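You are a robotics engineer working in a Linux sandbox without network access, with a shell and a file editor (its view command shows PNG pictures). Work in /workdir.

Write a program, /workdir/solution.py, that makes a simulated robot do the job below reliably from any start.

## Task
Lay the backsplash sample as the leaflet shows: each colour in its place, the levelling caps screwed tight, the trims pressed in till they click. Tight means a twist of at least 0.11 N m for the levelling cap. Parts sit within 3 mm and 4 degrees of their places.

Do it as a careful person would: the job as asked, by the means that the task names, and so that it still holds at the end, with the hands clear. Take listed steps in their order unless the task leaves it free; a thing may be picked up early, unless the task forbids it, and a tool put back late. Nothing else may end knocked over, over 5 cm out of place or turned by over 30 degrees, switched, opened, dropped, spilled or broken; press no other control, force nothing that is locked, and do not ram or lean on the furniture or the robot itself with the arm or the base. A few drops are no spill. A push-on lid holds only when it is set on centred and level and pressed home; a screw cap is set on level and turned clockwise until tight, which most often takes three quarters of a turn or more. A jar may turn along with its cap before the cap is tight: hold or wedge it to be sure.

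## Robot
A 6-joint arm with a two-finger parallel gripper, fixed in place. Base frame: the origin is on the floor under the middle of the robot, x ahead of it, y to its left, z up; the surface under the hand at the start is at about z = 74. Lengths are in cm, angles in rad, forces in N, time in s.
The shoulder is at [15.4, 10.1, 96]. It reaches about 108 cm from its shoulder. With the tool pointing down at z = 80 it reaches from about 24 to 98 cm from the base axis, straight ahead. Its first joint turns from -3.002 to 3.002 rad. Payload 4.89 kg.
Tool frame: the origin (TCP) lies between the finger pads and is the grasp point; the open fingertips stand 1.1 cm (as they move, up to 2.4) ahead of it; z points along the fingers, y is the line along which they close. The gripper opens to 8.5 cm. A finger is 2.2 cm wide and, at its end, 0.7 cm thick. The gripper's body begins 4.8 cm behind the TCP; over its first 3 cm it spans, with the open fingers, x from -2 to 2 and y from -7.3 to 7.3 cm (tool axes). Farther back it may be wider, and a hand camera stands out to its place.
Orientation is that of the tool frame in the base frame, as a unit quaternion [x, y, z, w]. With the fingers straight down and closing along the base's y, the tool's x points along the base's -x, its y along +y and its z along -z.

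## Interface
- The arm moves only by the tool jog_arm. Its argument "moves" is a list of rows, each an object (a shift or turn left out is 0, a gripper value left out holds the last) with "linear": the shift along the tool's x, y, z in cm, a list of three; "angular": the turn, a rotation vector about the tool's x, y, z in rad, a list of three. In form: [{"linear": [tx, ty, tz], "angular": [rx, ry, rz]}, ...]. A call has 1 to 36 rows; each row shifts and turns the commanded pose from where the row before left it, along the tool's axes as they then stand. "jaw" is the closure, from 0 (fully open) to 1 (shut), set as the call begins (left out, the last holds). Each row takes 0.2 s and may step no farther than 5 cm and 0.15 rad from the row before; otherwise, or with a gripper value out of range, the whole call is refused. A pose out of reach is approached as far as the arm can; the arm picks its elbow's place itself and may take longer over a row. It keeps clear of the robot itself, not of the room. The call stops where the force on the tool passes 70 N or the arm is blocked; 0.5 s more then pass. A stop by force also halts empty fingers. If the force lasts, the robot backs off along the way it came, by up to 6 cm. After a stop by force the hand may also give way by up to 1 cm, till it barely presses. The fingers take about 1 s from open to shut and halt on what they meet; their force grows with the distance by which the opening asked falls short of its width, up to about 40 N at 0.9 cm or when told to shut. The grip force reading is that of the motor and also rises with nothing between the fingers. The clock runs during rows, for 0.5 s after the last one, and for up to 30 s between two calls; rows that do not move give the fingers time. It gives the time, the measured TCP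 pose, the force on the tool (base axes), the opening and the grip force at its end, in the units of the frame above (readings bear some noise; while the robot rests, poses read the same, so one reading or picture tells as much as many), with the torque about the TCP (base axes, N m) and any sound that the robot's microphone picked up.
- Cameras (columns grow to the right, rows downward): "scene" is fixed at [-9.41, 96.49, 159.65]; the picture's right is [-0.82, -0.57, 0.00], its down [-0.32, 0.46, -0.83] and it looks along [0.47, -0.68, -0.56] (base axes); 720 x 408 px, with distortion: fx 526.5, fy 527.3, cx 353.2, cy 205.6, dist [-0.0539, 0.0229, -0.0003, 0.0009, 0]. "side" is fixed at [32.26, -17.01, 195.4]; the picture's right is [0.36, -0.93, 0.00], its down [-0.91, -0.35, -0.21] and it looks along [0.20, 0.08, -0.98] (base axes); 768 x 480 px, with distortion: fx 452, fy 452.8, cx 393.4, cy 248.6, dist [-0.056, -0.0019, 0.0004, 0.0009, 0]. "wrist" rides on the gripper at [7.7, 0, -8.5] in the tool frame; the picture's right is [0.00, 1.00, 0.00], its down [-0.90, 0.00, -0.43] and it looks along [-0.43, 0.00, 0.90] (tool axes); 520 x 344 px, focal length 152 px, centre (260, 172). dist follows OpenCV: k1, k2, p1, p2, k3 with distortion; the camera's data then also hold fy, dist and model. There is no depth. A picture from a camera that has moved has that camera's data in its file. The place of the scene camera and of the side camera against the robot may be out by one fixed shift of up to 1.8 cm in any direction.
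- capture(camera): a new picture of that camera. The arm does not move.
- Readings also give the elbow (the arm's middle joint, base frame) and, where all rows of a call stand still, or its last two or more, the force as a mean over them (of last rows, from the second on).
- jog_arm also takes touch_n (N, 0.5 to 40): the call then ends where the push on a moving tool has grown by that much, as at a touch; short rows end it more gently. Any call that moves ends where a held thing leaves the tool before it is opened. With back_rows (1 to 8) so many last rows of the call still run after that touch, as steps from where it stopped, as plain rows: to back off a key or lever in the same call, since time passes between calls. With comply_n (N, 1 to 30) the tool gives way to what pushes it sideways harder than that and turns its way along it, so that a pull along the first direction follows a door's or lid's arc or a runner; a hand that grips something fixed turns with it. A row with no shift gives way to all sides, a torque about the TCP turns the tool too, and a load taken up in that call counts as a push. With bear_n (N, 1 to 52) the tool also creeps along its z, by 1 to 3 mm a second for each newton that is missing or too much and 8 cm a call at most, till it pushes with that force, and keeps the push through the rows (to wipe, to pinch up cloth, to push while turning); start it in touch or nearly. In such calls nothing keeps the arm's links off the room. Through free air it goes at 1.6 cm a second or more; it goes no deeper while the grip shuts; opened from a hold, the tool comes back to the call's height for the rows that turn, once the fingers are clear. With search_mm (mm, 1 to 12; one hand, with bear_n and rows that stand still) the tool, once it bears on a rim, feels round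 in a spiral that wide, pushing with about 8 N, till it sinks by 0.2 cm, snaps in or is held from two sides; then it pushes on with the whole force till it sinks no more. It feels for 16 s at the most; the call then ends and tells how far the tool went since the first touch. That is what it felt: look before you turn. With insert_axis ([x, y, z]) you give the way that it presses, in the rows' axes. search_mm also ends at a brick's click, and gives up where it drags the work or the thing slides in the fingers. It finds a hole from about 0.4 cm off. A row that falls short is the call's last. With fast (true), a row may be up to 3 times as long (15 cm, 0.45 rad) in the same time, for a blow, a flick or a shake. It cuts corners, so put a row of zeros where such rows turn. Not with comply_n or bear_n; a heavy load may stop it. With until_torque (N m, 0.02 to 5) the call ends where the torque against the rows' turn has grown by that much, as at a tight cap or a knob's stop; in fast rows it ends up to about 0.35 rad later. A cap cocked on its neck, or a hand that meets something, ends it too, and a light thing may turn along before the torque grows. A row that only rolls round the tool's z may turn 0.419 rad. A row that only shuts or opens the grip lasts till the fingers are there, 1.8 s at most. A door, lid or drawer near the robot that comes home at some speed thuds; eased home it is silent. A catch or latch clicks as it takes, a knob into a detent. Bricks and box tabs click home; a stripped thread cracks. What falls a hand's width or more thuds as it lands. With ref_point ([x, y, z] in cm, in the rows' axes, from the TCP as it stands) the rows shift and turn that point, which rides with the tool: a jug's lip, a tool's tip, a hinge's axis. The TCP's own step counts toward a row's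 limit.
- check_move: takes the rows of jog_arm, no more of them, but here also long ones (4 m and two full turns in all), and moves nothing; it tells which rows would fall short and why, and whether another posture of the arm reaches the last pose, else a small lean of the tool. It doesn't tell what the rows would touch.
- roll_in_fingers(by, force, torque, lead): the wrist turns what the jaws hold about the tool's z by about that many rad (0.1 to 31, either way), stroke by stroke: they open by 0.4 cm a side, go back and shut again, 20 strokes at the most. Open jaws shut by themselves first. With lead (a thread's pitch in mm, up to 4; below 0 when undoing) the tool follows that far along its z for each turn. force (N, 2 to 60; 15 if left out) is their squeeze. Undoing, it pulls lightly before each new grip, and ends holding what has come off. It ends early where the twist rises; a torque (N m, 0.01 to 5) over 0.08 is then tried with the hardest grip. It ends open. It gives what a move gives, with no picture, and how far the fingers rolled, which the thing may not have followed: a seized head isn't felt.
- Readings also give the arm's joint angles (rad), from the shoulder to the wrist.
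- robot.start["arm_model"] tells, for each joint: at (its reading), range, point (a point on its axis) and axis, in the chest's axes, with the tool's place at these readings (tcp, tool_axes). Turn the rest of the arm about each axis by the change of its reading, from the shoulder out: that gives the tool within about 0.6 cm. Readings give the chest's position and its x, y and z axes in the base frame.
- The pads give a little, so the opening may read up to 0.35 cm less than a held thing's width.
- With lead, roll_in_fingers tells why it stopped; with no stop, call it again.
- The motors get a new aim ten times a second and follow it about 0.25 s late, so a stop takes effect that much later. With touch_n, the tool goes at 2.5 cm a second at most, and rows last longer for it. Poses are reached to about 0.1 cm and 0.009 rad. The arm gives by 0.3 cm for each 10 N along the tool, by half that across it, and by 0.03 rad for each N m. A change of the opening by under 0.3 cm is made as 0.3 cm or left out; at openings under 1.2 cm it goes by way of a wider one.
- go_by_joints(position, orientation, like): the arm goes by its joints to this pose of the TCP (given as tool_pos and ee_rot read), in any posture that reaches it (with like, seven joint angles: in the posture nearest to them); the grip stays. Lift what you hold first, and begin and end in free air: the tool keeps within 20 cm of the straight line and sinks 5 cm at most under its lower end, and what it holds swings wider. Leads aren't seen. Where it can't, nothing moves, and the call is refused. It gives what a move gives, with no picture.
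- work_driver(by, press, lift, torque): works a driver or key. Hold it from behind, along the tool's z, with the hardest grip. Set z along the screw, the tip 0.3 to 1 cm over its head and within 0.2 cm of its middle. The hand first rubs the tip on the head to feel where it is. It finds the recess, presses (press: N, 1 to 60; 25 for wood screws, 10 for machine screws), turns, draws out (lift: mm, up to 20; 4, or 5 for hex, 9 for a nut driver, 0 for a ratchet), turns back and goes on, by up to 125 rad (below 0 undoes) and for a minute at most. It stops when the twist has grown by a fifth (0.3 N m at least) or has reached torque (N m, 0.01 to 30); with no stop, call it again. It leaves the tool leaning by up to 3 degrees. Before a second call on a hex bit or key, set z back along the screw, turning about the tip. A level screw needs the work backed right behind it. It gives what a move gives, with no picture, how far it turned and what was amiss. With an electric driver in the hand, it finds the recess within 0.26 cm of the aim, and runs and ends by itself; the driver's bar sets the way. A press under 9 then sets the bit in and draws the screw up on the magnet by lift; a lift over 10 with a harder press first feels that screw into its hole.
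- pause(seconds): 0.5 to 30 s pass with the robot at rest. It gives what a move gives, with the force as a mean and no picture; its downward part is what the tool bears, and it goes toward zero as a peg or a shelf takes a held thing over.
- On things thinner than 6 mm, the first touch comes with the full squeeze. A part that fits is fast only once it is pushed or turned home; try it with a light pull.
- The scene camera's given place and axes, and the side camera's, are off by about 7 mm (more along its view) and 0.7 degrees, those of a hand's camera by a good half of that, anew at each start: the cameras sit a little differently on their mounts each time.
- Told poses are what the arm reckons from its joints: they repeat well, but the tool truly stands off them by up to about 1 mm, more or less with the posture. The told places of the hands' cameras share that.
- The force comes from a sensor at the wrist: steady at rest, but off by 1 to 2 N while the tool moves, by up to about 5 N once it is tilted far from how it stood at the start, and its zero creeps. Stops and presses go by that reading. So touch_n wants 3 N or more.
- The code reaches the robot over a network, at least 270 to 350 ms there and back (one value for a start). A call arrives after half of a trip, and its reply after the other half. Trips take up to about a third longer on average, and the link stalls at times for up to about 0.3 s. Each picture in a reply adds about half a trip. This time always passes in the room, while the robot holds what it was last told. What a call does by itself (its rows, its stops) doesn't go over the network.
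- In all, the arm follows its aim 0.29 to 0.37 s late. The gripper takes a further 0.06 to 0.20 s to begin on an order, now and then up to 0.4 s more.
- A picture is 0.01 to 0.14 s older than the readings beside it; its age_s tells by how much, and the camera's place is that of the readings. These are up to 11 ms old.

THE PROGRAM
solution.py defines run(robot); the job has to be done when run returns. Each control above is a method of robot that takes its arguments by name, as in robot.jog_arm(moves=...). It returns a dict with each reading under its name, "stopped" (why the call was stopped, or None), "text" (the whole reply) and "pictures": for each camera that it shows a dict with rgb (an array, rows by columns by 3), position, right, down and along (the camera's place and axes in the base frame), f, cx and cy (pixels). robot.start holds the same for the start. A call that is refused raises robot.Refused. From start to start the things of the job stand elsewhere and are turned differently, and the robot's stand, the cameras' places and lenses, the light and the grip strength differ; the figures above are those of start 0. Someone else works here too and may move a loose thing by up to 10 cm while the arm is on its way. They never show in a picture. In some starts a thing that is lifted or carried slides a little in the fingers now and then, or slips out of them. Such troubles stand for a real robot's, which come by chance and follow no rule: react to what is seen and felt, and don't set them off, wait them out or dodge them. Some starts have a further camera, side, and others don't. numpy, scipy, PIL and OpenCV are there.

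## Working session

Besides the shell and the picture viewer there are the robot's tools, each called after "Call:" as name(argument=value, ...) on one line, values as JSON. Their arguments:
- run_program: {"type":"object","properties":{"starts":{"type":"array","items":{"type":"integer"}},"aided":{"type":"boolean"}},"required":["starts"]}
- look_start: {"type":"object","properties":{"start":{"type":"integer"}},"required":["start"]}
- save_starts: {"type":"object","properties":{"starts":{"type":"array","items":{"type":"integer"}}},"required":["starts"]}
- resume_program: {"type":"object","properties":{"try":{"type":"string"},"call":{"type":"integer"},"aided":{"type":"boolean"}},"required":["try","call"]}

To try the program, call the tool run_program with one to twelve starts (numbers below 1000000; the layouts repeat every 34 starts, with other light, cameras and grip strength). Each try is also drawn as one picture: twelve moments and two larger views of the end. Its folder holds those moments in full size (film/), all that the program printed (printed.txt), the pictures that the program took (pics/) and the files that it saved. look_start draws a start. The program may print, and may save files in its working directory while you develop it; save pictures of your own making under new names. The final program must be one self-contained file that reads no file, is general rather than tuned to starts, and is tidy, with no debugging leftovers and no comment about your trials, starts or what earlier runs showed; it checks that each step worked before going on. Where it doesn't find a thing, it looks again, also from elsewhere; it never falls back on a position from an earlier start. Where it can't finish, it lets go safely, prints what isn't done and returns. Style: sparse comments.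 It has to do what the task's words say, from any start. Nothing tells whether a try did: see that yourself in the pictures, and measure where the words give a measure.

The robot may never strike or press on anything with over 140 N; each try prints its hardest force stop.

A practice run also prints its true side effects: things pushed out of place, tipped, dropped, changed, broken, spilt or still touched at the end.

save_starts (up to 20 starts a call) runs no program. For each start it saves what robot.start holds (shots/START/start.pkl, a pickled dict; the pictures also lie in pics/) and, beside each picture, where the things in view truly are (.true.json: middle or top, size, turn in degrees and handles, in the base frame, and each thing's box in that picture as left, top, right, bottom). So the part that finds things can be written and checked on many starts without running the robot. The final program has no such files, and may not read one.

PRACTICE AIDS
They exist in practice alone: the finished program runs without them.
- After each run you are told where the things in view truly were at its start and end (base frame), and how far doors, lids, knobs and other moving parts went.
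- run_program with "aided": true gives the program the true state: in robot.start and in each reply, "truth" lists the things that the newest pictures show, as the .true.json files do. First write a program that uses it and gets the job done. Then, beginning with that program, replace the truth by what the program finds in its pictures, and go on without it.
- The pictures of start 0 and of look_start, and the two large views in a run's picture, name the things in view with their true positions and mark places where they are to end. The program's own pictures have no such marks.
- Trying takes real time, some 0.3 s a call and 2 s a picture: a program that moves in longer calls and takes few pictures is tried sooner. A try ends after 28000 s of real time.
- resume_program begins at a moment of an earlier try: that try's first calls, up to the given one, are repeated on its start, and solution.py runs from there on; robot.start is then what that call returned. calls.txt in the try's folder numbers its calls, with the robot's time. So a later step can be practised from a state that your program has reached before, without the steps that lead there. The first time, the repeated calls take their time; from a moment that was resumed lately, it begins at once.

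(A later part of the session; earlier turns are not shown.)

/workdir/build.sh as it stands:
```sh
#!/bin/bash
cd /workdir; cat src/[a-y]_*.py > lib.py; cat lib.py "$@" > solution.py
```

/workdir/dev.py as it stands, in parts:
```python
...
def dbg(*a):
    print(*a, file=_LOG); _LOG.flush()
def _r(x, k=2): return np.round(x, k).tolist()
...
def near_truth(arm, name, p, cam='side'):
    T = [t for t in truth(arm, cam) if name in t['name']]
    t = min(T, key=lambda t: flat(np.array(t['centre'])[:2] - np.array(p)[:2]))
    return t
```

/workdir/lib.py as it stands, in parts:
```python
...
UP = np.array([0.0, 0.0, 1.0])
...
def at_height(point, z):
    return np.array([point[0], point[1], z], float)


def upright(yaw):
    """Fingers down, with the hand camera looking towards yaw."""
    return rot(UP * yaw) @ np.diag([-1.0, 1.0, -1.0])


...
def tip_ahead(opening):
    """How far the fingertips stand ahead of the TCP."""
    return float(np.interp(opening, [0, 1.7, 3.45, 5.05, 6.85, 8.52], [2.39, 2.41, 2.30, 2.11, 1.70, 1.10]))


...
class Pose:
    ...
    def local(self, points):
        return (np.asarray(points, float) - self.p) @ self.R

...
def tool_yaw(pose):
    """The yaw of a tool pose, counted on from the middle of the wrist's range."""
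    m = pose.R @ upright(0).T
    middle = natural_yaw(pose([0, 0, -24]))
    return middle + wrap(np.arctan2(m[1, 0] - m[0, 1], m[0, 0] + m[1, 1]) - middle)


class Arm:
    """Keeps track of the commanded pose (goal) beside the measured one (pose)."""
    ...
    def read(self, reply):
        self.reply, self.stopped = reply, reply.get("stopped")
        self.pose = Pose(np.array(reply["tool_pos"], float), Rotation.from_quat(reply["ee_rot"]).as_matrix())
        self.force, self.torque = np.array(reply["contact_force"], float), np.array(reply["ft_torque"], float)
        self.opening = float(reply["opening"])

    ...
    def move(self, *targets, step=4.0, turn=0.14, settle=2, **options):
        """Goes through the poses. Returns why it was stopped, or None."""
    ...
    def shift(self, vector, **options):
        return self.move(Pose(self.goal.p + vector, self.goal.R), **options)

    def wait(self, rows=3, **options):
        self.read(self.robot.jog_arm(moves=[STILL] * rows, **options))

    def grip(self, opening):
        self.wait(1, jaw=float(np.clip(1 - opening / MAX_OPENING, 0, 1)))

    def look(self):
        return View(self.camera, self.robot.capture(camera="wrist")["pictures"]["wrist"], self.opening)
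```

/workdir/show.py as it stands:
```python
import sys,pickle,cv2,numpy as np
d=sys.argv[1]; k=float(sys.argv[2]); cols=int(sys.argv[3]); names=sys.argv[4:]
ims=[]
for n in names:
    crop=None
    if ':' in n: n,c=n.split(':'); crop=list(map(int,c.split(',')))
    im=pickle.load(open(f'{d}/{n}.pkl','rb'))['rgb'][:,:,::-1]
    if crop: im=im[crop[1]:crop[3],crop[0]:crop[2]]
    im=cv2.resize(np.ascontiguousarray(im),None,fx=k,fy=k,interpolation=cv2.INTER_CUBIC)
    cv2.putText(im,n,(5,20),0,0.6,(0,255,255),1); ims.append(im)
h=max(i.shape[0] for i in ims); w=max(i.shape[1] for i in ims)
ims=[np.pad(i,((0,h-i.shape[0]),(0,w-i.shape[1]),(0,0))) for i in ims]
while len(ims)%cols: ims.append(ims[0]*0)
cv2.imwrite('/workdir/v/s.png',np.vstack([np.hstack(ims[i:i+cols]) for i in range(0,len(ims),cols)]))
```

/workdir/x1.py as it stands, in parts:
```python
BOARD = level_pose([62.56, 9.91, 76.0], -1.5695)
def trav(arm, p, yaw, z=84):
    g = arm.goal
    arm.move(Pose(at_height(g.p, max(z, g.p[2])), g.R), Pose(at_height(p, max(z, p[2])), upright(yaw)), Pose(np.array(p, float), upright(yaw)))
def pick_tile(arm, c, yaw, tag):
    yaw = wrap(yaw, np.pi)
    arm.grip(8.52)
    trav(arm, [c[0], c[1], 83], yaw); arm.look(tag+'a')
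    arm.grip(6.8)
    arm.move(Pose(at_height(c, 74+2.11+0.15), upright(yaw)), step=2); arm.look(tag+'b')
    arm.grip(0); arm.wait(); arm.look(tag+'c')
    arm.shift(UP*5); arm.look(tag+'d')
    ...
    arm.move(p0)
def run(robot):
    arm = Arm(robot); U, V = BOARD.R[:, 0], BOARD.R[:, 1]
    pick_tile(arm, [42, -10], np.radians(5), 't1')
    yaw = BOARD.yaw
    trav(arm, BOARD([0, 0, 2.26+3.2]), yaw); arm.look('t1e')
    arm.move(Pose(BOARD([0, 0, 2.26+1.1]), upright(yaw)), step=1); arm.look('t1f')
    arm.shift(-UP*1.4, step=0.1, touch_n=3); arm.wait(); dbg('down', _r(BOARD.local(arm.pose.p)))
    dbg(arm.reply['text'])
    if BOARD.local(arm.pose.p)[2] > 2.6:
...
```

```bash
cd /workdir && cut -c1-260 runs/007_start1/log.txt; python3 show.py runs/007_start1 1.2 3 t1a t1b t1d t1e t1g t1h t2e t2g t2h
```

```text
  c0 t0 __init__<_run_code p [57.64, 29.08, 104.1] y-0.000 F [0.0, 0.0, 0.0] T [0.0, 0.0, 0.0] op 8.52/0  
  c1 t1 grip<pick_tile p [57.64, 29.08, 104.1] y-0.000 F [0.2, 0.1, -0.2] T [-0.02, 0.02, 0.0] op 8.52/0  
  c2 t5 trav<pick_tile p [41.92, -10.03, 83.05] y0.084 F [-0.2, 0.2, 0.0] T [-0.03, -0.02, 0.01] op 8.52/0  
  c3 PIC t1a pick_tile<run
  c4 t7 grip<pick_tile p [41.93, -10.03, 83.05] y0.084 F [-0.4, 0.1, -0.2] T [-0.03, -0.05, 0.01] op 6.84/0  
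  c5 t9 pick_tile<_run_code p [42.01, -10.06, 76.27] y0.084 F [-0.2, 0.1, 0.0] T [-0.02, -0.03, 0.01] op 6.84/0  
  c6 PIC t1b pick_tile<run
  c7 t12 grip<pick_tile p [42.0, -10.06, 76.29] y0.084 F [-0.8, 0.2, 0.1] T [-0.03, -0.1, 0.01] op 5.01/41  
  c8 t14 pick_tile<_run_code p [42.0, -10.05, 76.28] y0.084 F [-3.6, 2.5, 9.3] T [0.07, 0.13, 0.05] op 5.01/40  
  c9 PIC t1c pick_tile<run
  c10 t16 pick_tile<_run_code p [41.93, -10.0, 81.33] y0.084 F [-0.2, 0.4, -1.6] T [-0.07, -0.03, 0.0] op 5.01/40  
  c11 PIC t1d pick_tile<run
  c12 t21 trav<_run_code p [62.58, 9.88, 81.52] y-1.568 F [0.2, 0.4, -1.1] T [-0.07, 0.03, 0.01] op 5.01/40  
  c13 PIC t1e run<<module>
  c14 t23 _run_code<_run_module_as_main p [62.56, 9.89, 79.36] y-1.568 F [-0.4, 0.4, -0.5] T [-0.07, -0.06, 0.02] op 5.01/40  
  c15 PIC t1f run<<module>
  c16 t26 _run_code<_run_module_as_main p [62.59, 9.97, 78.82] y-1.568 F [-0.2, 1.8, -0.2] T [-0.05, -0.07, 0.0] op 5.01/41 stopped in row 9: the force on the tool changed by as much a 
  c17 t28 _run_code<_run_module_as_main p [62.59, 9.96, 78.82] y-1.568 F [-0.5, 1.7, -0.2] T [-0.04, -0.06, -0.02] op 5.01/40  
down [-0.05, 0.03, 2.82]
time: 27.7
tool_pos: [62.59, 9.96, 78.82]
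ee_rot: [0.706, 0.708, -0.001, -0.001]
contact_force: [-0.5, 1.7, -0.2]
mean force: [-0.33, 1.71, -0.27]
ft_torque: [-0.04, -0.06, -0.02]
opening: 5.01
finger_force: 40.2
joint angles: [-0.061, 0.51, 0.0, 1.932, 2.438, 1.571, 1.508]
elbow: [26.8, -0.6, 133.08]
joints allow a turn about the tool's z of: [1.396, -4.538]
chest position: [-0.01, 0.02, 96.01]
chest axes: [[1.0, 0.0, 0.0], [0.0, 1.0, 0.0], [0.0, 0.0, 1.0]]
  c18 t31 _run_code<_run_module_as_main p [62.6, 9.95, 78.25] y-1.568 F [-0.5, 0.5, -0.1] T [-0.13, -0.08, 0.01] op 5.01/41 stopped in row 4: it sank and bears again, or is held from t 
time: 30.6
tool_pos: [62.6, 9.95, 78.25]
ee_rot: [0.706, 0.708, 0.002, 0.0]
contact_force: [-0.5, 0.5, -0.1]
mean force: [-0.77, 1.7, 5.78]
ft_torque: [-0.13, -0.08, 0.01]
opening: 5.01
finger_force: 40.6
joint angles: [-0.063, 0.52, 0.0, 1.941, 2.463, 1.567, 1.508]
elbow: [27.1, -0.61, 132.91]
joints allow a turn about the tool's z of: [1.396, -4.538]
the tool went since the first touch: [0.0, 0.0, -0.53]
chest position: [-0.01, 0.02, 96.01]
chest axes: [[1.0, 0.0, 0.0], [0.0, 1.0, 0.0], [0.0, 0.0, 1.0]]
stopped in row 4: it sank and bears again, or is held from two sides; the commanded pose is now the measured one
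  c19 t32 _run_code<_run_module_as_main p [62.6, 9.96, 78.36] y-1.571 F [-0.3, 1.0, -1.0] T [-0.15, -0.04, 0.01] op 5.01/40  
  c20 PIC t1g run<<module>
  c21 t34 probe<_run_code p [62.61, 9.95, 78.37] y-1.571 F [-0.7, 1.1, -1.0] T [-0.11, -0.08, 0.0] op 5.01/40 stopped in row 4: the force on the tool changed by as much a 
  c22 t36 probe<_run_code p [62.61, 9.95, 78.36] y-1.571 F [-0.5, 0.8, -1.1] T [-0.09, -0.07, 0.0] op 5.01/40  
probe [0.0, -1.0, 0.0] local [-0.04, 0.05, 2.36] F [-0.8, -0.5, -1.1]
  c23 t37 probe<_run_code p [62.61, 9.95, 78.36] y-1.571 F [-0.8, 0.8, -0.7] T [-0.09, -0.1, 0.01] op 5.01/40  
  c24 t39 probe<_run_code p [62.62, 10.02, 78.44] y-1.571 F [-0.6, -0.1, -0.6] T [-0.08, -0.07, -0.04] op 5.01/40 stopped in row 6: the force on the tool changed by as much a 
  c25 t41 probe<_run_code p [62.62, 10.02, 78.43] y-1.571 F [-0.5, 0.0, -0.9] T [-0.07, -0.05, -0.01] op 5.01/40  
probe [-0.0, 1.0, -0.0] local [-0.11, 0.06, 2.43] F [-0.0, -0.5, -0.9]
  c26 t42 probe<_run_code p [62.62, 10.02, 78.43] y-1.571 F [-0.2, 0.0, -0.8] T [-0.07, -0.02, -0.03] op 5.01/40  
  c27 t44 probe<_run_code p [62.63, 9.98, 78.39] y-1.572 F [-1.5, 0.6, -0.5] T [-0.11, 0.0, -0.06] op 5.01/40 stopped in row 5: the force on the tool changed by as much a 
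  c28 t46 probe<_run_code p [62.64, 10.01, 78.37] y-1.571 F [-1.5, 0.5, -0.5] T [-0.11, -0.07, -0.05] op 5.01/40  
probe [1.0, 0.0, 0.0] local [-0.1, 0.08, 2.37] F [-0.5, -1.5, -0.5]
  c29 t48 probe<_run_code p [62.63, 10.02, 78.44] y-1.571 F [-0.7, 0.2, -1.0] T [-0.02, -0.05, -0.01] op 5.01/40  
  c30 t50 probe<_run_code p [62.55, 9.97, 78.4] y-1.572 F [1.0, 0.4, -0.3] T [-0.05, -0.03, -0.05] op 5.01/40 stopped in row 7: the force on the tool changed by as much a 
  c31 t51 probe<_run_code p [62.55, 9.97, 78.4] y-1.571 F [0.5, 0.6, -0.3] T [-0.03, -0.08, -0.04] op 5.01/40  
probe [-1.0, -0.0, -0.0] local [-0.06, -0.01, 2.4] F [-0.6, 0.5, -0.3]
  c32 t53 probe<_run_code p [62.55, 9.96, 78.4] y-1.571 F [1.0, 0.6, -0.6] T [-0.04, 0.0, -0.05] op 5.01/40  
  c33 t55 _run_code<_run_module_as_main p [62.57, 9.98, 78.28] y-1.568 F [-0.2, 1.1, 0.4] T [-0.14, -0.07, 0.02] op 5.01/40 stopped in row 6: the force on the tool changed by as much a 
  c34 t57 grip<_run_code p [62.57, 9.98, 78.28] y-1.571 F [0.2, 0.5, -0.3] T [-0.08, 0.03, 0.0] op 5.79/0  
  c35 t58 _run_code<_run_module_as_main p [62.57, 9.98, 78.28] y-1.571 F [0.3, 0.5, -0.2] T [-0.07, 0.05, 0.0] op 5.79/0  
  c36 t60 _run_code<_run_module_as_main p [62.54, 10.0, 83.25] y-1.571 F [-0.2, 0.5, -0.4] T [-0.07, -0.02, -0.02] op 5.79/0  
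  c37 t62 grip<_run_code p [62.55, 10.0, 83.25] y-1.571 F [-0.1, 0.2, -0.4] T [-0.03, -0.02, -0.02] op 8.52/0  
  c38 PIC t1h run<<module>
{'name': 'backsplash tile', 'centre': [62.6, 10.0, 76.5], 'size': [10.0, 5.0, 1.0], 'yaw': -90.0, 'tilt': 0, 'foot_top_z': [76.0, 77.0]}
  c40 t64 grip<pick_tile p [62.54, 10.0, 83.25] y-1.571 F [-0.3, 0.3, -0.1] T [-0.03, -0.04, -0.02] op 8.52/0  
  c41 t70 trav<pick_tile p [47.06, 33.01, 83.09] y1.517 F [0.2, 0.6, 0.2] T [-0.09, 0.04, 0.0] op 8.52/0  
  c42 PIC t2a pick_tile<run
  c43 t72 grip<pick_tile p [47.06, 33.0, 83.1] y1.517 F [0.3, 0.5, 0.5] T [-0.06, 0.04, 0.0] op 6.81/0  
  c44 t74 pick_tile<_run_code p [47.07, 33.06, 76.26] y1.517 F [0.3, 0.7, 0.5] T [-0.11, 0.05, 0.01] op 6.81/0  
  c45 PIC t2b pick_tile<run
  c46 t77 grip<pick_tile p [47.07, 33.06, 76.29] y1.517 F [-0.7, 0.2, 0.9] T [-0.13, 0.04, -0.01] op 5.01/41  
  c47 t79 pick_tile<_run_code p [47.07, 33.06, 76.29] y1.517 F [-0.2, -0.1, 0.8] T [-0.01, -0.02, 0.0] op 5.01/41  
  c48 PIC t2c pick_tile<run
  c49 t81 pick_tile<_run_code p [47.08, 33.06, 81.3] y1.517 F [0.2, -0.1, -1.0] T [0.01, 0.04, -0.01] op 5.01/41  
  c50 PIC t2d pick_tile<run
  c51 t88 trav<_run_code p [68.55, 9.93, 81.47] y-1.565 F [0.2, 0.3, -0.4] T [-0.06, 0.02, 0.02] op 5.01/41  
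  c52 PIC t2e run<<module>
  c53 t90 _run_code<_run_module_as_main p [68.52, 9.72, 79.44] y-1.565 F [-0.3, 0.2, -0.5] T [-0.04, -0.03, 0.02] op 5.01/41  
  c54 t93 _run_code<_run_module_as_main p [68.55, 9.76, 78.94] y-1.565 F [0.8, 1.2, 0.2] T [-0.13, 0.0, 0.04] op 5.01/41 stopped in row 8: the force on the tool changed by as much a 
  c55 t94 _run_code<_run_module_as_main p [68.56, 9.76, 78.94] y-1.565 F [0.5, 1.2, 0.1] T [-0.13, -0.02, 0.03] op 5.01/41  
down 0.2 [0.16, 6.0, 2.94] dF [-1.0, 1.1, 0.7] dT [-0.03, -0.09, 0.02] dF [-1.0, 0.8, 0.6] dT [-0.01, -0.09, 0.01]
  c56 t96 _run_code<_run_module_as_main p [68.53, 9.75, 79.44] y-1.565 F [-0.2, 0.5, -1.4] T [-0.08, -0.03, 0.0] op 5.01/42  
  c57 t97 _run_code<_run_module_as_main p [68.58, 10.12, 79.52] y-1.565 F [-0.4, 0.2, -1.0] T [-0.04, -0.06, 0.0] op 5.01/41  
  c58 t100 _run_code<_run_module_as_main p [68.62, 10.09, 78.92] y-1.568 F [0.5, 0.2, 0.5] T [-0.07, 0.0, -0.01] op 5.01/40 stopped in row 9: the force on the tool changed by as much a 
  c59 t102 _run_code<_run_module_as_main p [68.6, 10.1, 78.94] y-1.568 F [2.0, -1.2, 0.4] T [-0.1, -0.03, -0.05] op 5.01/41  
down -0.2 [-0.18, 6.04, 2.94] dF [0.0, 0.9, 1.5] dT [-0.06, -0.03, -0.01] dF [1.4, 2.4, 1.4] dT [-0.03, -0.06, -0.05]
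  c60 t103 _run_code<_run_module_as_main p [68.51, 10.15, 79.41] y-1.565 F [-0.3, 0.7, -0.9] T [-0.12, -0.02, 0.0] op 5.01/41  
  c61 t105 _run_code<_run_module_as_main p [68.49, 9.81, 79.47] y-1.565 F [0.0, 0.2, -0.8] T [-0.04, 0.01, -0.01] op 5.01/41  
  c62 t107 _run_code<_run_module_as_main p [68.54, 9.85, 78.88] y-1.565 F [0.7, 0.5, 0.3] T [-0.05, 0.01, 0.04] op 5.01/41 stopped in row 9: the force on the tool changed by as much a 
  c63 t109 _run_code<_run_module_as_main p [68.54, 9.84, 78.88] y-1.565 F [0.4, 0.6, 0.3] T [-0.05, 0.0, 0.03] op 5.01/41  
down 0.1 [0.08, 5.98, 2.88] dF [-0.3, 0.7, 1.1] dT [-0.0, -0.01, 0.05] dF [-0.4, 0.4, 1.1] dT [0.01, -0.01, 0.04]
  c64 t110 _run_code<_run_module_as_main p [68.5, 9.83, 79.42] y-1.565 F [-0.4, 0.3, -1.2] T [-0.05, -0.05, 0.0] op 5.01/41  
  c65 t112 _run_code<_run_module_as_main p [68.49, 9.99, 79.48] y-1.565 F [-0.3, 0.3, -0.9] T [-0.06, -0.05, -0.01] op 5.01/41  
  c66 t115 _run_code<_run_module_as_main p [68.51, 9.98, 78.5] y-1.565 F [-0.3, 0.1, 0.7] T [-0.03, -0.03, 0.01] op 5.01/41 stopped in row 13: the force on the tool changed by as much  
  c67 t117 _run_code<_run_module_as_main p [68.51, 9.98, 78.5] y-1.565 F [-0.5, 0.0, 0.5] T [-0.01, -0.06, 0.02] op 5.01/41  
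down -0.1 [-0.06, 5.95, 2.5] dF [0.2, -0.0, 1.6] dT [-0.02, 0.03, 0.02] dF [0.3, -0.2, 1.4] dT [0.01, 0.05, 0.03]
  c68 t118 _run_code<_run_module_as_main p [68.51, 10.0, 78.98] y-1.565 F [0.0, 0.1, -1.3] T [-0.02, 0.01, -0.01] op 5.01/41  
  c69 t120 _run_code<_run_module_as_main p [68.59, 9.94, 79.46] y-1.565 F [-0.5, 0.6, -1.3] T [-0.1, -0.06, -0.01] op 5.01/41  
  c70 t124 _run_code<_run_module_as_main p [68.57, 9.95, 78.52] y-1.565 F [0.0, 0.3, 0.1] T [0.0, 0.02, 0.0] op 5.01/41 stopped in row 13: the force on the tool changed by as much  
  c71 t125 _run_code<_run_module_as_main p [68.57, 9.95, 78.52] y-1.565 F [-0.1, 0.4, -0.2] T [-0.04, 0.0, 0.01] op 5.01/40  
down 0 [-0.03, 6.01, 2.52] dF [0.3, 0.5, 1.4] dT [-0.08, 0.1, 0.01] dF [0.2, 0.4, 1.1] dT [-0.06, 0.06, 0.02]
  c72 PIC t2f run<<module>
  c73 t127 grip<_run_code p [68.57, 9.95, 78.52] y-1.565 F [-0.1, 0.5, -0.2] T [-0.08, 0.0, 0.01] op 5.40/0  
  c74 t128 _run_code<_run_module_as_main p [68.57, 9.95, 78.52] y-1.565 F [-0.1, 0.2, -0.3] T [-0.04, 0.0, 0.01] op 5.40/0  
  c75 PIC t2g run<<module>
  c76 t130 _run_code<_run_module_as_main p [68.58, 9.93, 81.53] y-1.565 F [-0.4, 0.0, 0.0] T [-0.03, -0.05, -0.01] op 5.40/0  
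{'name': 'backsplash tile', 'centre': [68.6, 10.0, 76.5], 'size': [10.0, 5.0, 1.0], 'yaw': -90.0, 'tilt': 0, 'foot_top_z': [76.0, 77.0]}
  c78 t133 grip<_run_code p [68.58, 9.93, 81.52] y-1.565 F [-0.5, 0.3, -0.1] T [-0.06, -0.06, -0.01] op 0.00/34  
  c79 t135 _run_code<_run_module_as_main p [72.17, 9.92, 78.6] y-1.565 F [0.2, 0.7, 0.5] T [-0.07, -0.02, 0.02] op 0.00/34  
  c80 t138 _run_code<_run_module_as_main p [71.61, 9.94, 78.57] y-1.565 F [1.1, 0.2, 0.4] T [-0.03, 0.05, 0.01] op 0.00/34 stopped in row 9: the force on the tool changed by as much a 
  c81 t139 _run_code<_run_module_as_main p [71.61, 9.94, 78.57] y-1.565 F [0.8, 0.5, -0.2] T [-0.06, 0.1, 0.01] op 0.00/34  
pushed [-0.02, 9.05, 2.57]
  c82 t141 _run_code<_run_module_as_main p [72.1, 9.93, 78.62] y-1.565 F [-0.3, 0.5, 0.2] T [-0.08, -0.03, 0.0] op 0.00/33  
  c83 t142 _run_code<_run_module_as_main p [72.09, 9.94, 84.63] y-1.565 F [-0.1, 0.7, 0.0] T [-0.1, -0.01, -0.01] op 0.00/34  
  c84 t145 grip<_run_code p [72.09, 9.94, 84.63] y-1.565 F [-0.1, 0.3, 0.0] T [-0.04, 0.0, -0.01] op 8.52/0  
  c85 PIC t2h run<<module>
{'name': 'backsplash tile', 'centre': [67.9, 10.0, 76.5], 'size': [10.0, 5.0, 1.0], 'yaw': -90.0, 'tilt': 0, 'foot_top_z': [76.0, 77.0]}
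  c87 t148 grip<_run_code p [72.09, 9.94, 84.63] y-1.565 F [-0.1, 0.5, -0.1] T [-0.08, 0.0, -0.01] op 0.00/33  
  c88 t150 trav<_run_code p [62.57, 9.92, 79.96] y-1.565 F [-0.3, 0.3, 0.6] T [-0.05, -0.03, 0.01] op 0.00/33  
  c89 t153 _run_code<_run_module_as_main p [62.54, 9.92, 79.39] y-1.565 F [0.2, 0.2, 0.6] T [-0.04, 0.01, 0.02] op 0.00/33 stopped in row 9: the force on the tool changed by as much a 
  c90 t154 _run_code<_run_module_as_main p [62.54, 9.92, 79.39] y-1.565 F [-0.1, 0.1, 0.5] T [-0.04, -0.01, 0.01] op 0.00/33  
touch [0, 0, 1.0] [-0.01, -0.02, 1.0]
  c91 t157 trav<_run_code p [57.54, 9.9, 78.94] y-1.565 F [0.0, 0.4, 0.4] T [-0.07, 0.01, 0.02] op 0.00/33  
  c92 t160 _run_code<_run_module_as_main p [57.55, 9.88, 78.4] y-1.565 F [-0.3, 1.0, 0.4] T [-0.14, -0.03, 0.01] op 0.00/33 stopped in row 9: the force on the tool changed by as much a 
  c93 t161 _run_code<_run_module_as_main p [57.55, 9.88, 78.4] y-1.565 F [-0.1, 0.8, 0.6] T [-0.12, -0.02, 0.01] op 0.00/33  
touch [0, -5, 0] [0.02, -5.01, 0.01]
  c94 t166 trav<_run_code p [62.57, -6.45, 78.93] y0.002 F [-0.2, 0.0, 0.3] T [0.01, -0.02, 0.0] op 0.00/33  
  c95 t169 _run_code<_run_module_as_main p [62.59, -6.44, 77.91] y0.000 F [0.3, 0.0, 0.1] T [-0.01, 0.04, 0.01] op 0.00/34 stopped in row 14: the force on the tool changed by as much  
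  c96 t171 _run_code<_run_module_as_main p [62.6, -6.44, 77.92] y-0.000 F [0.2, 0.4, 0.0] T [-0.08, 0.05, 0.01] op 0.00/34  
touch [16.32, 0, 0] [16.35, 0.02, -0.47]
  c97 t173 _run_code<_run_module_as_main p [62.52, -6.45, 85.9] y0.000 F [0.3, 0.3, -0.6] T [-0.05, 0.04, -0.01] op 0.00/34  
```

View /workdir/v/s.png

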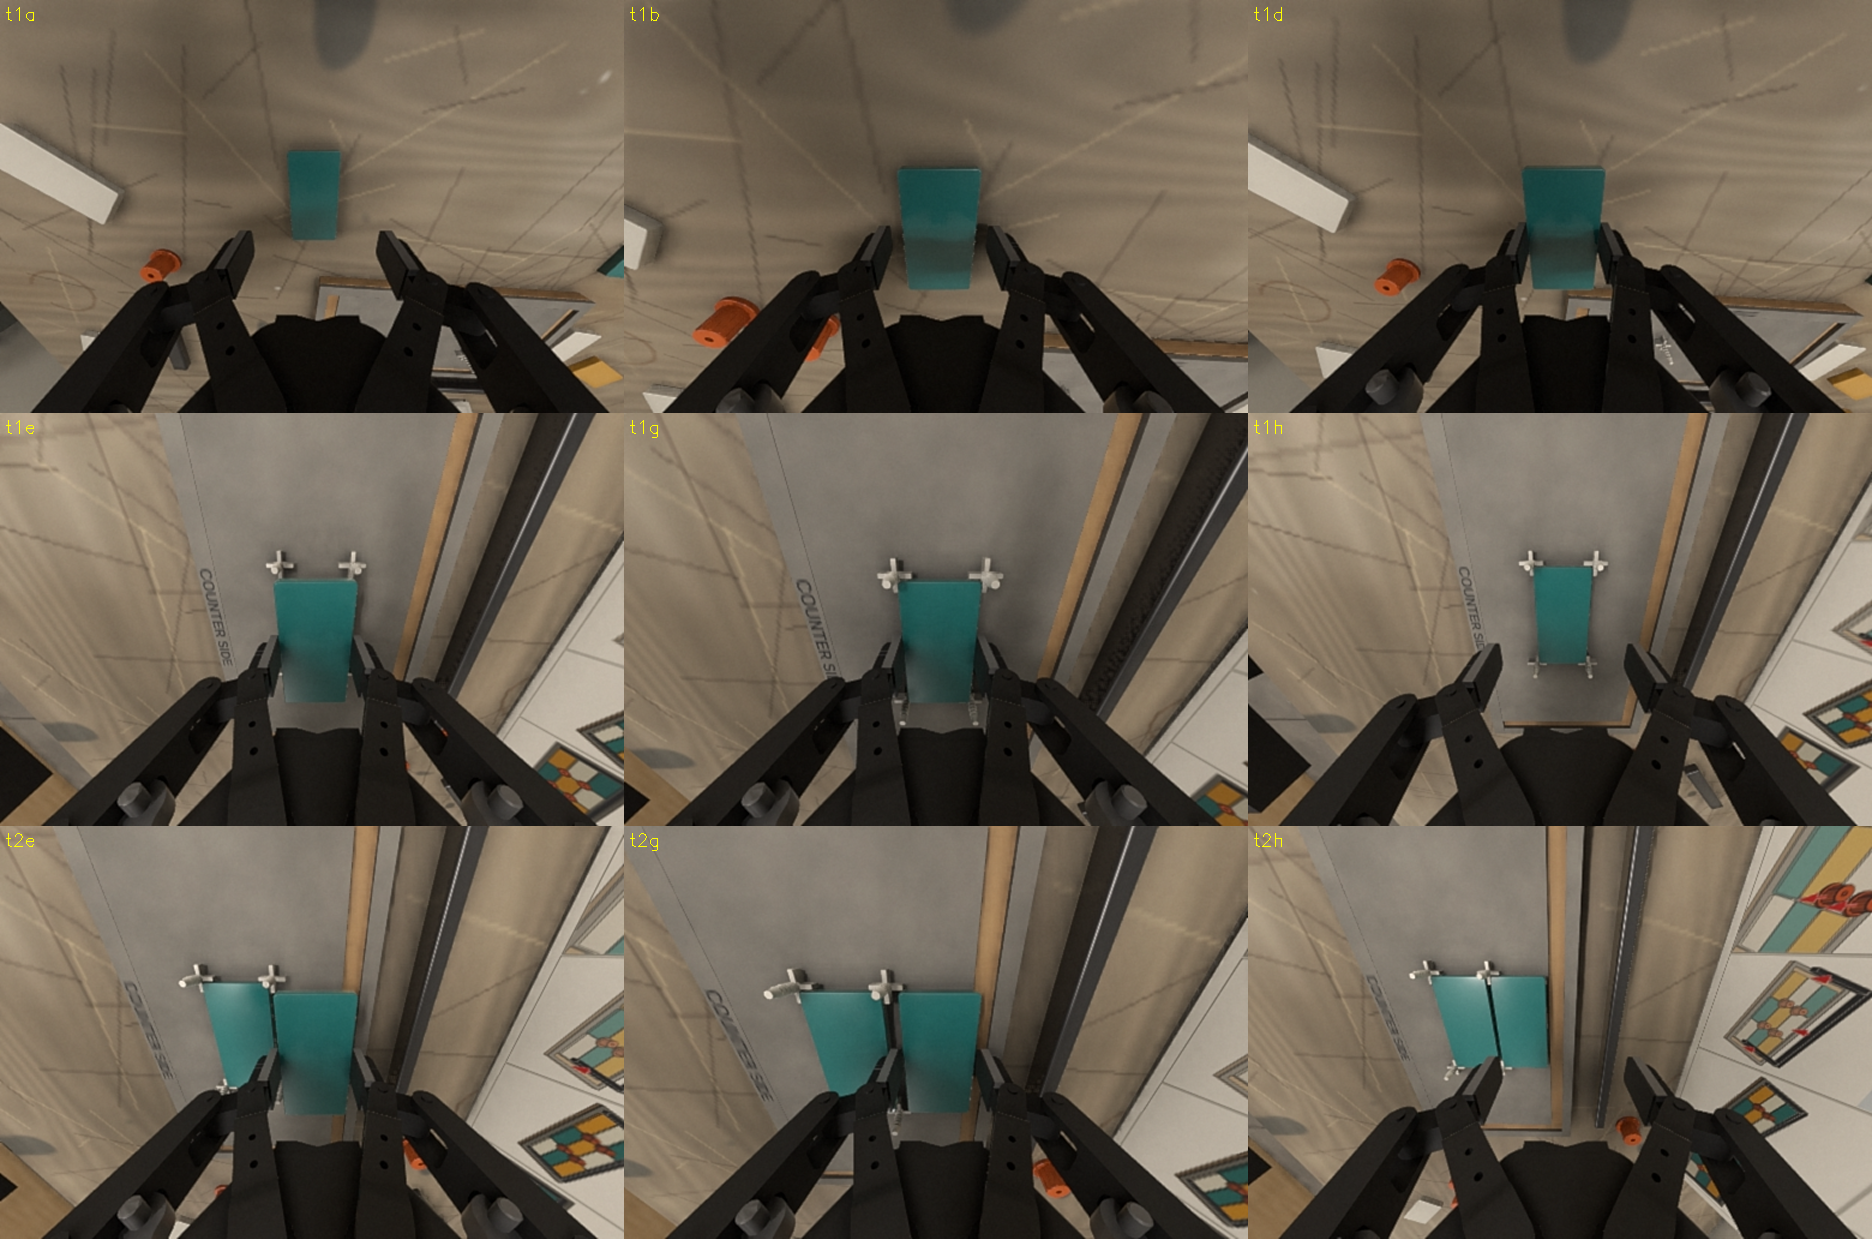

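```bash
cd /workdir && python3 - <<'E'
s=open('x1.py').read()
open('x0.py','w').write(s[:s.index('def run(')])
E
cat > x2.py <<'E'
def txt(arm): dbg('   | ' + ' | '.join(l for l in arm.reply['text'].split('\n') if not l.startswith(('time', 'tool_pos', 'ee_rot', 'contact_f', 'ft_t', 'opening', 'finger_f', 'joint a', 'elbow', 'chest', 'joints allow'))))
def run(robot):
    arm = Arm(robot); U, V = BOARD.R[:, 0], BOARD.R[:, 1]
    yaw = BOARD.yaw
    for op, y in ((0, yaw), (5.0, yaw), (0, yaw+np.pi/2)):
        arm.grip(op); out = []
        half = op/2 if y == yaw else 0.4
        trav(arm, BOARD([0, -9.48-half-2, tip_ahead(op)+0.5]), y)
        for depth in (0.2, 0.4, 0.55, 0.7, 0.85, 1.0, 1.3, 1.8):
            arm.move(Pose(BOARD([0, -9.48-half-2.0, tip_ahead(op)-depth]), upright(y)), settle=0)
            arm.shift(V*1.6, step=0.1, touch_n=3); arm.wait(); q = BOARD.local(arm.pose.p)
            out.append((round(tip_ahead(arm.opening)-q[2], 2), round(-9.48-q[1]-(arm.opening/2 if y == yaw else 0), 2)))
            arm.shift(-V*0.5, settle=0)
        dbg('profile', op, [(float(a), float(b)) for a, b in out]); arm.shift(UP*5)
    pick_tile(arm, [42, -10], np.radians(5), 't1')
    trav(arm, BOARD([0, 0, 2.26+3.2]), yaw)
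    arm.move(Pose(BOARD([0, 0, 2.26+1.1]), upright(yaw)), step=1)
    arm.shift(-UP*1.4, step=0.1, touch_n=10); arm.wait(); dbg('down', _r(BOARD.local(arm.pose.p)))
    if BOARD.local(arm.pose.p)[2] > 2.6:
        arm.wait(4, bear_n=10, search_mm=3); txt(arm); arm.goal = arm.pose
    arm.grip(5.8); arm.shift(UP*5); arm.grip(8.52)
    c = [53.7, -20.7]
    trav(arm, [c[0], c[1], 83], yaw); arm.look('ca'); arm.grip(5)
    arm.move(Pose(at_height(c, 74+2.35+0.9), upright(yaw))); arm.look('cb'); arm.grip(0); arm.wait(); arm.shift(UP*5); arm.look('cc'); dbg('cap opening', arm.opening)
    h = 2.35+0.9
    trav(arm, BOARD([5.25, 2.75, h+3.3]), yaw); arm.look('cd')
    arm.shift(-UP*2.6, step=0.1, touch_n=4); arm.wait(); dbg('cap down', _r(BOARD.local(arm.pose.p)-[0, 0, h]), _r(arm.force)); txt(arm); arm.look('ce')
    for k in range(5):
        arm.read(robot.roll_in_fingers(by=1.6, force=20, torque=0.15, lead=2)); arm.goal = arm.pose; txt(arm)
        dbg('cap', _r(BOARD.local(arm.pose.p)-[0, 0, h]), 'yaw', round(tool_yaw(arm.pose), 2), 'op', arm.opening, near_truth(arm, 'cap', BOARD.p, 'wrist'))
    arm.shift(UP*5); arm.look('cf')
E
./build.sh dev.py x0.py x2.py && python3 -c "import solution" && rm -f log.txt
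```

```text
(no output)
```

Call:
run_program(starts=[1], aided=true)

```text
start 1: the program ran to its end; ended at 283 s after 149 calls; force stops 0; side effects: none; picture: runs/008_start1/film.png
truly, at the start (base frame, cm): backsplash tile middle [54.5, 50.3, 74.5], turned 168.0 degrees; backsplash tile middle [66.0, 34.2, 74.5], turned 171.0 degrees; backsplash tile middle [88.5, 51.0, 74.5], turned -13.0 degrees; backsplash tile middle [41.9, -35.4, 74.5], turned -127.0 degrees; backsplash tile middle [72.9, 45.9, 74.5], turned 59.0 degrees; backsplash tile middle [47.1, 33.0, 74.5], turned 87.0 degrees; backsplash tile middle [59.0, 61.9, 74.5], turned 149.0 degrees; backsplash tile middle [42.0, -10.0, 74.5], turned 5.0 degrees; backsplash tile middle [73.7, -44.1, 74.5], turned 162.0 degrees; levelling cap middle [76.0, -16.4, 75.3], turned -15.0 degrees; levelling cap middle [52.3, -28.1, 75.3], turned 127.0 degrees; levelling cap middle [82.4, -7.8, 75.3], turned 141.0 degrees; levelling cap middle [53.7, -20.7, 75.3], turned 22.0 degrees; long trim middle [77.5, 11.1, 75.2], turned -90.0 degrees; short trim middle [69.0, -30.8, 74.7], turned 89.0 degrees; short trim middle [89.8, -26.4, 74.7], turned 35.0 degrees
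truly, at the end (base frame, cm): backsplash tile middle [54.5, 50.3, 74.5], turned 168.0 degrees; backsplash tile middle [88.5, 51.0, 74.5], turned -13.0 degrees; backsplash tile middle [41.9, -35.4, 74.5], turned -127.0 degrees; backsplash tile middle [72.9, 45.9, 74.5], turned 59.0 degrees; backsplash tile middle [47.1, 33.0, 74.5], turned 87.0 degrees; backsplash tile middle [59.0, 61.9, 74.5], turned 149.0 degrees; backsplash tile middle [62.6, 10.0, 76.5], turned -90.0 degrees; backsplash tile middle [73.7, -44.1, 74.5], turned 162.0 degrees; levelling cap middle [76.0, -16.4, 75.3], turned -15.0 degrees; levelling cap middle [52.3, -28.1, 75.3], turned 127.0 degrees; levelling cap middle [82.4, -7.8, 75.3], turned 141.0 degrees; levelling cap middle [58.5, -25.1, 75.3], turned 23.0 degrees; long trim middle [77.5, 11.1, 75.2], turned -90.0 degrees; short trim middle [69.0, -30.8, 74.7], turned 89.0 degrees; short trim middle [89.8, -26.4, 74.7], turned 35.0 degrees; sample board middle [63.3, 10.0, 76.3], turned -90.0 degrees
```

```bash
cd /workdir && grep -v '^  c' runs/008_start1/log.txt | cut -c1-420; tail -22 runs/008_start1/log.txt | grep '^  c' | grep -v PIC| cut -c1-200; python3 show.py runs/008_start1 3 3 cb:170,110,350,280 cc:170,110,350,280 cd:170,110,350,280 ce:170,110,350,280 cf:170,110,350,280 ca:170,110,350,280
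```

```text
profile 0 [(0.11, 0.53), (0.37, 0.57), (0.55, 0.59), (0.68, 1.05), (0.87, 1.16), (1.01, 1.2), (1.34, 1.24), (1.77, 1.23)]
profile 5.0 [(0.12, 0.54), (0.42, 0.6), (0.57, 0.53), (0.73, 1.19), (0.88, 1.23), (1.04, 1.28), (1.35, 1.33), (1.79, 1.33)]
profile 0 [(0.22, 1.09), (0.4, 1.07), (0.61, 1.07), (0.77, 1.06), (0.95, 1.07), (1.16, 1.07), (1.46, 1.08), (1.95, 1.07)]
down [-0.03, 0.04, 2.35]
cap opening 0.0
cap down [5.16, 2.78, 1.84] [-0.5, 0.1, 0.7]
   | mean force: [-0.06, 0.34, 0.5]
   | mean force: [-0.06, 0.4, 0.47] | fingers rolled: 0.0 | strokes: 0 | stopped: the jaws are shut, and hold nothing
cap [5.16, 2.78, 1.84] yaw -1.57 op 0.0 {'name': 'levelling cap', 'centre': [82.4, -7.8, 75.3], 'size': [3.6, 3.6, 2.7], 'yaw': 141.0, 'tilt': 0, 'foot_top_z': [74.0, 76.7]}
   | mean force: [-0.06, 0.4, 0.45] | fingers rolled: 0.0 | strokes: 0 | stopped: the jaws are shut, and hold nothing
cap [5.16, 2.78, 1.84] yaw -1.57 op 0.0 {'name': 'levelling cap', 'centre': [82.4, -7.8, 75.3], 'size': [3.6, 3.6, 2.7], 'yaw': 141.0, 'tilt': 0, 'foot_top_z': [74.0, 76.7]}
   | mean force: [-0.08, 0.4, 0.43] | fingers rolled: 0.0 | strokes: 0 | stopped: the jaws are shut, and hold nothing
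cap [5.16, 2.79, 1.84] yaw -1.57 op 0.0 {'name': 'levelling cap', 'centre': [82.4, -7.8, 75.3], 'size': [3.6, 3.6, 2.7], 'yaw': 141.0, 'tilt': 0, 'foot_top_z': [74.0, 76.7]}
   | mean force: [-0.09, 0.43, 0.42] | fingers rolled: 0.0 | strokes: 0 | stopped: the jaws are shut, and hold nothing
cap [5.16, 2.78, 1.84] yaw -1.57 op 0.0 {'name': 'levelling cap', 'centre': [82.4, -7.8, 75.3], 'size': [3.6, 3.6, 2.7], 'yaw': 141.0, 'tilt': 0, 'foot_top_z': [74.0, 76.7]}
   | mean force: [-0.06, 0.39, 0.48] | fingers rolled: 0.0 | strokes: 0 | stopped: the jaws are shut, and hold nothing
cap [5.16, 2.79, 1.84] yaw -1.57 op 0.0 {'name': 'levelling cap', 'centre': [82.4, -7.8, 75.3], 'size': [3.6, 3.6, 2.7], 'yaw': 141.0, 'tilt': 0, 'foot_top_z': [74.0, 76.7]}
  c135 t264 _run_code<_run_module_as_main p [65.35, 4.75, 81.09] y-1.568 F [0.1, 0.5, 0.8] T [-0.09, 0.01, 0.02] op 0.00/32 stopped in row 19: the force on the tool changed by as much  
  c136 t266 _run_code<_run_module_as_main p [65.35, 4.75, 81.09] y-1.568 F [-0.5, 0.1, 0.7] T [-0.04, -0.07, 0.01] op 0.00/34  
  c138 t268 _run_code<_run_module_as_main p [65.35, 4.75, 81.09] y-1.568 F [0.0, 0.5, 0.3] T [-0.09, 0.01, 0.01] op 0.00/34 the jaws are shut, and hold nothing 
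  c140 t271 _run_code<_run_module_as_main p [65.35, 4.75, 81.09] y-1.568 F [0.2, 0.5, 0.9] T [-0.09, 0.04, 0.02] op 0.00/33 the jaws are shut, and hold nothing 
  c142 t274 _run_code<_run_module_as_main p [65.36, 4.75, 81.09] y-1.568 F [0.1, 0.5, 0.3] T [-0.08, 0.02, 0.02] op 0.00/34 the jaws are shut, and hold nothing 
  c144 t277 _run_code<_run_module_as_main p [65.35, 4.75, 81.09] y-1.568 F [0.0, 0.3, 0.3] T [-0.06, 0.0, 0.02] op 0.00/34 the jaws are shut, and hold nothing 
  c146 t280 _run_code<_run_module_as_main p [65.36, 4.75, 81.09] y-1.568 F [-0.5, 0.3, 0.4] T [-0.05, -0.06, 0.02] op 0.00/34 the jaws are shut, and hold nothing 
  c148 t282 _run_code<_run_module_as_main p [65.32, 4.75, 86.07] y-1.568 F [-0.3, 0.6, 0.1] T [-0.1, -0.03, -0.01] op 0.00/34  
```

View /workdir/v/s.png

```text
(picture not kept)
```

```bash
cd /workdir
python3 - <<'E'
s=open('x2.py').read()
a=s.index("    for op, y in"); b=s.index("    pick_tile(")
s=s[:a]+s[b:]
s=s.replace("arm.look('ca'); arm.grip(5)","arm.look('ca'); arm.grip(5); c = near_truth(arm, 'cap', c)['centre'][:2]; trav(arm, [c[0], c[1], 83], yaw); arm.look('ca2')")
open('x2.py','w').write(s)
t=s[:s.index('def run(')]
open('x0.py','a').write(t)
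E
./build.sh dev.py x0.py x2.py && python3 -c "import solution" && rm -f log.txt
```

```text
(no output)
```

Call:
run_program(starts=[1], aided=true)

```text
start 1: the program ran to its end; ended at 155 s after 47 calls; force stops 0; side effects: none; picture: runs/009_start1/film.png
truly, at the start (base frame, cm): backsplash tile middle [54.5, 50.3, 74.5], turned 168.0 degrees; backsplash tile middle [66.0, 34.2, 74.5], turned 171.0 degrees; backsplash tile middle [88.5, 51.0, 74.5], turned -13.0 degrees; backsplash tile middle [41.9, -35.4, 74.5], turned -127.0 degrees; backsplash tile middle [72.9, 45.9, 74.5], turned 59.0 degrees; backsplash tile middle [47.1, 33.0, 74.5], turned 87.0 degrees; backsplash tile middle [59.0, 61.9, 74.5], turned 149.0 degrees; backsplash tile middle [42.0, -10.0, 74.5], turned 5.0 degrees; backsplash tile middle [73.7, -44.1, 74.5], turned 162.0 degrees; levelling cap middle [76.0, -16.4, 75.3], turned -15.0 degrees; levelling cap middle [52.3, -28.1, 75.3], turned 127.0 degrees; levelling cap middle [82.4, -7.8, 75.3], turned 141.0 degrees; levelling cap middle [53.7, -20.7, 75.3], turned 22.0 degrees; long trim middle [77.5, 11.1, 75.2], turned -90.0 degrees; short trim middle [69.0, -30.8, 74.7], turned 89.0 degrees; short trim middle [89.8, -26.4, 74.7], turned 35.0 degrees
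truly, at the end (base frame, cm): backsplash tile middle [54.5, 50.3, 74.5], turned 168.0 degrees; backsplash tile middle [66.0, 34.2, 74.5], turned 171.0 degrees; backsplash tile middle [88.5, 51.0, 74.5], turned -13.0 degrees; backsplash tile middle [41.9, -35.4, 74.5], turned -127.0 degrees; backsplash tile middle [72.9, 45.9, 74.5], turned 59.0 degrees; backsplash tile middle [47.1, 33.0, 74.5], turned 87.0 degrees; backsplash tile middle [59.0, 61.9, 74.5], turned 149.0 degrees; backsplash tile middle [62.6, 9.9, 76.5], turned -90.0 degrees; backsplash tile middle [73.7, -44.1, 74.5], turned 162.0 degrees; levelling cap middle [76.0, -16.4, 75.3], turned -15.0 degrees; levelling cap middle [52.3, -28.1, 75.3], turned 127.0 degrees; levelling cap middle [82.4, -7.8, 75.3], turned 141.0 degrees; levelling cap middle [65.3, 4.7, 78.9], turned -83.0 degrees; long trim middle [77.5, 11.1, 75.2], turned -90.0 degrees; short trim middle [69.0, -30.8, 74.7], turned 89.0 degrees; short trim middle [89.8, -26.4, 74.7], turned 35.0 degrees
```

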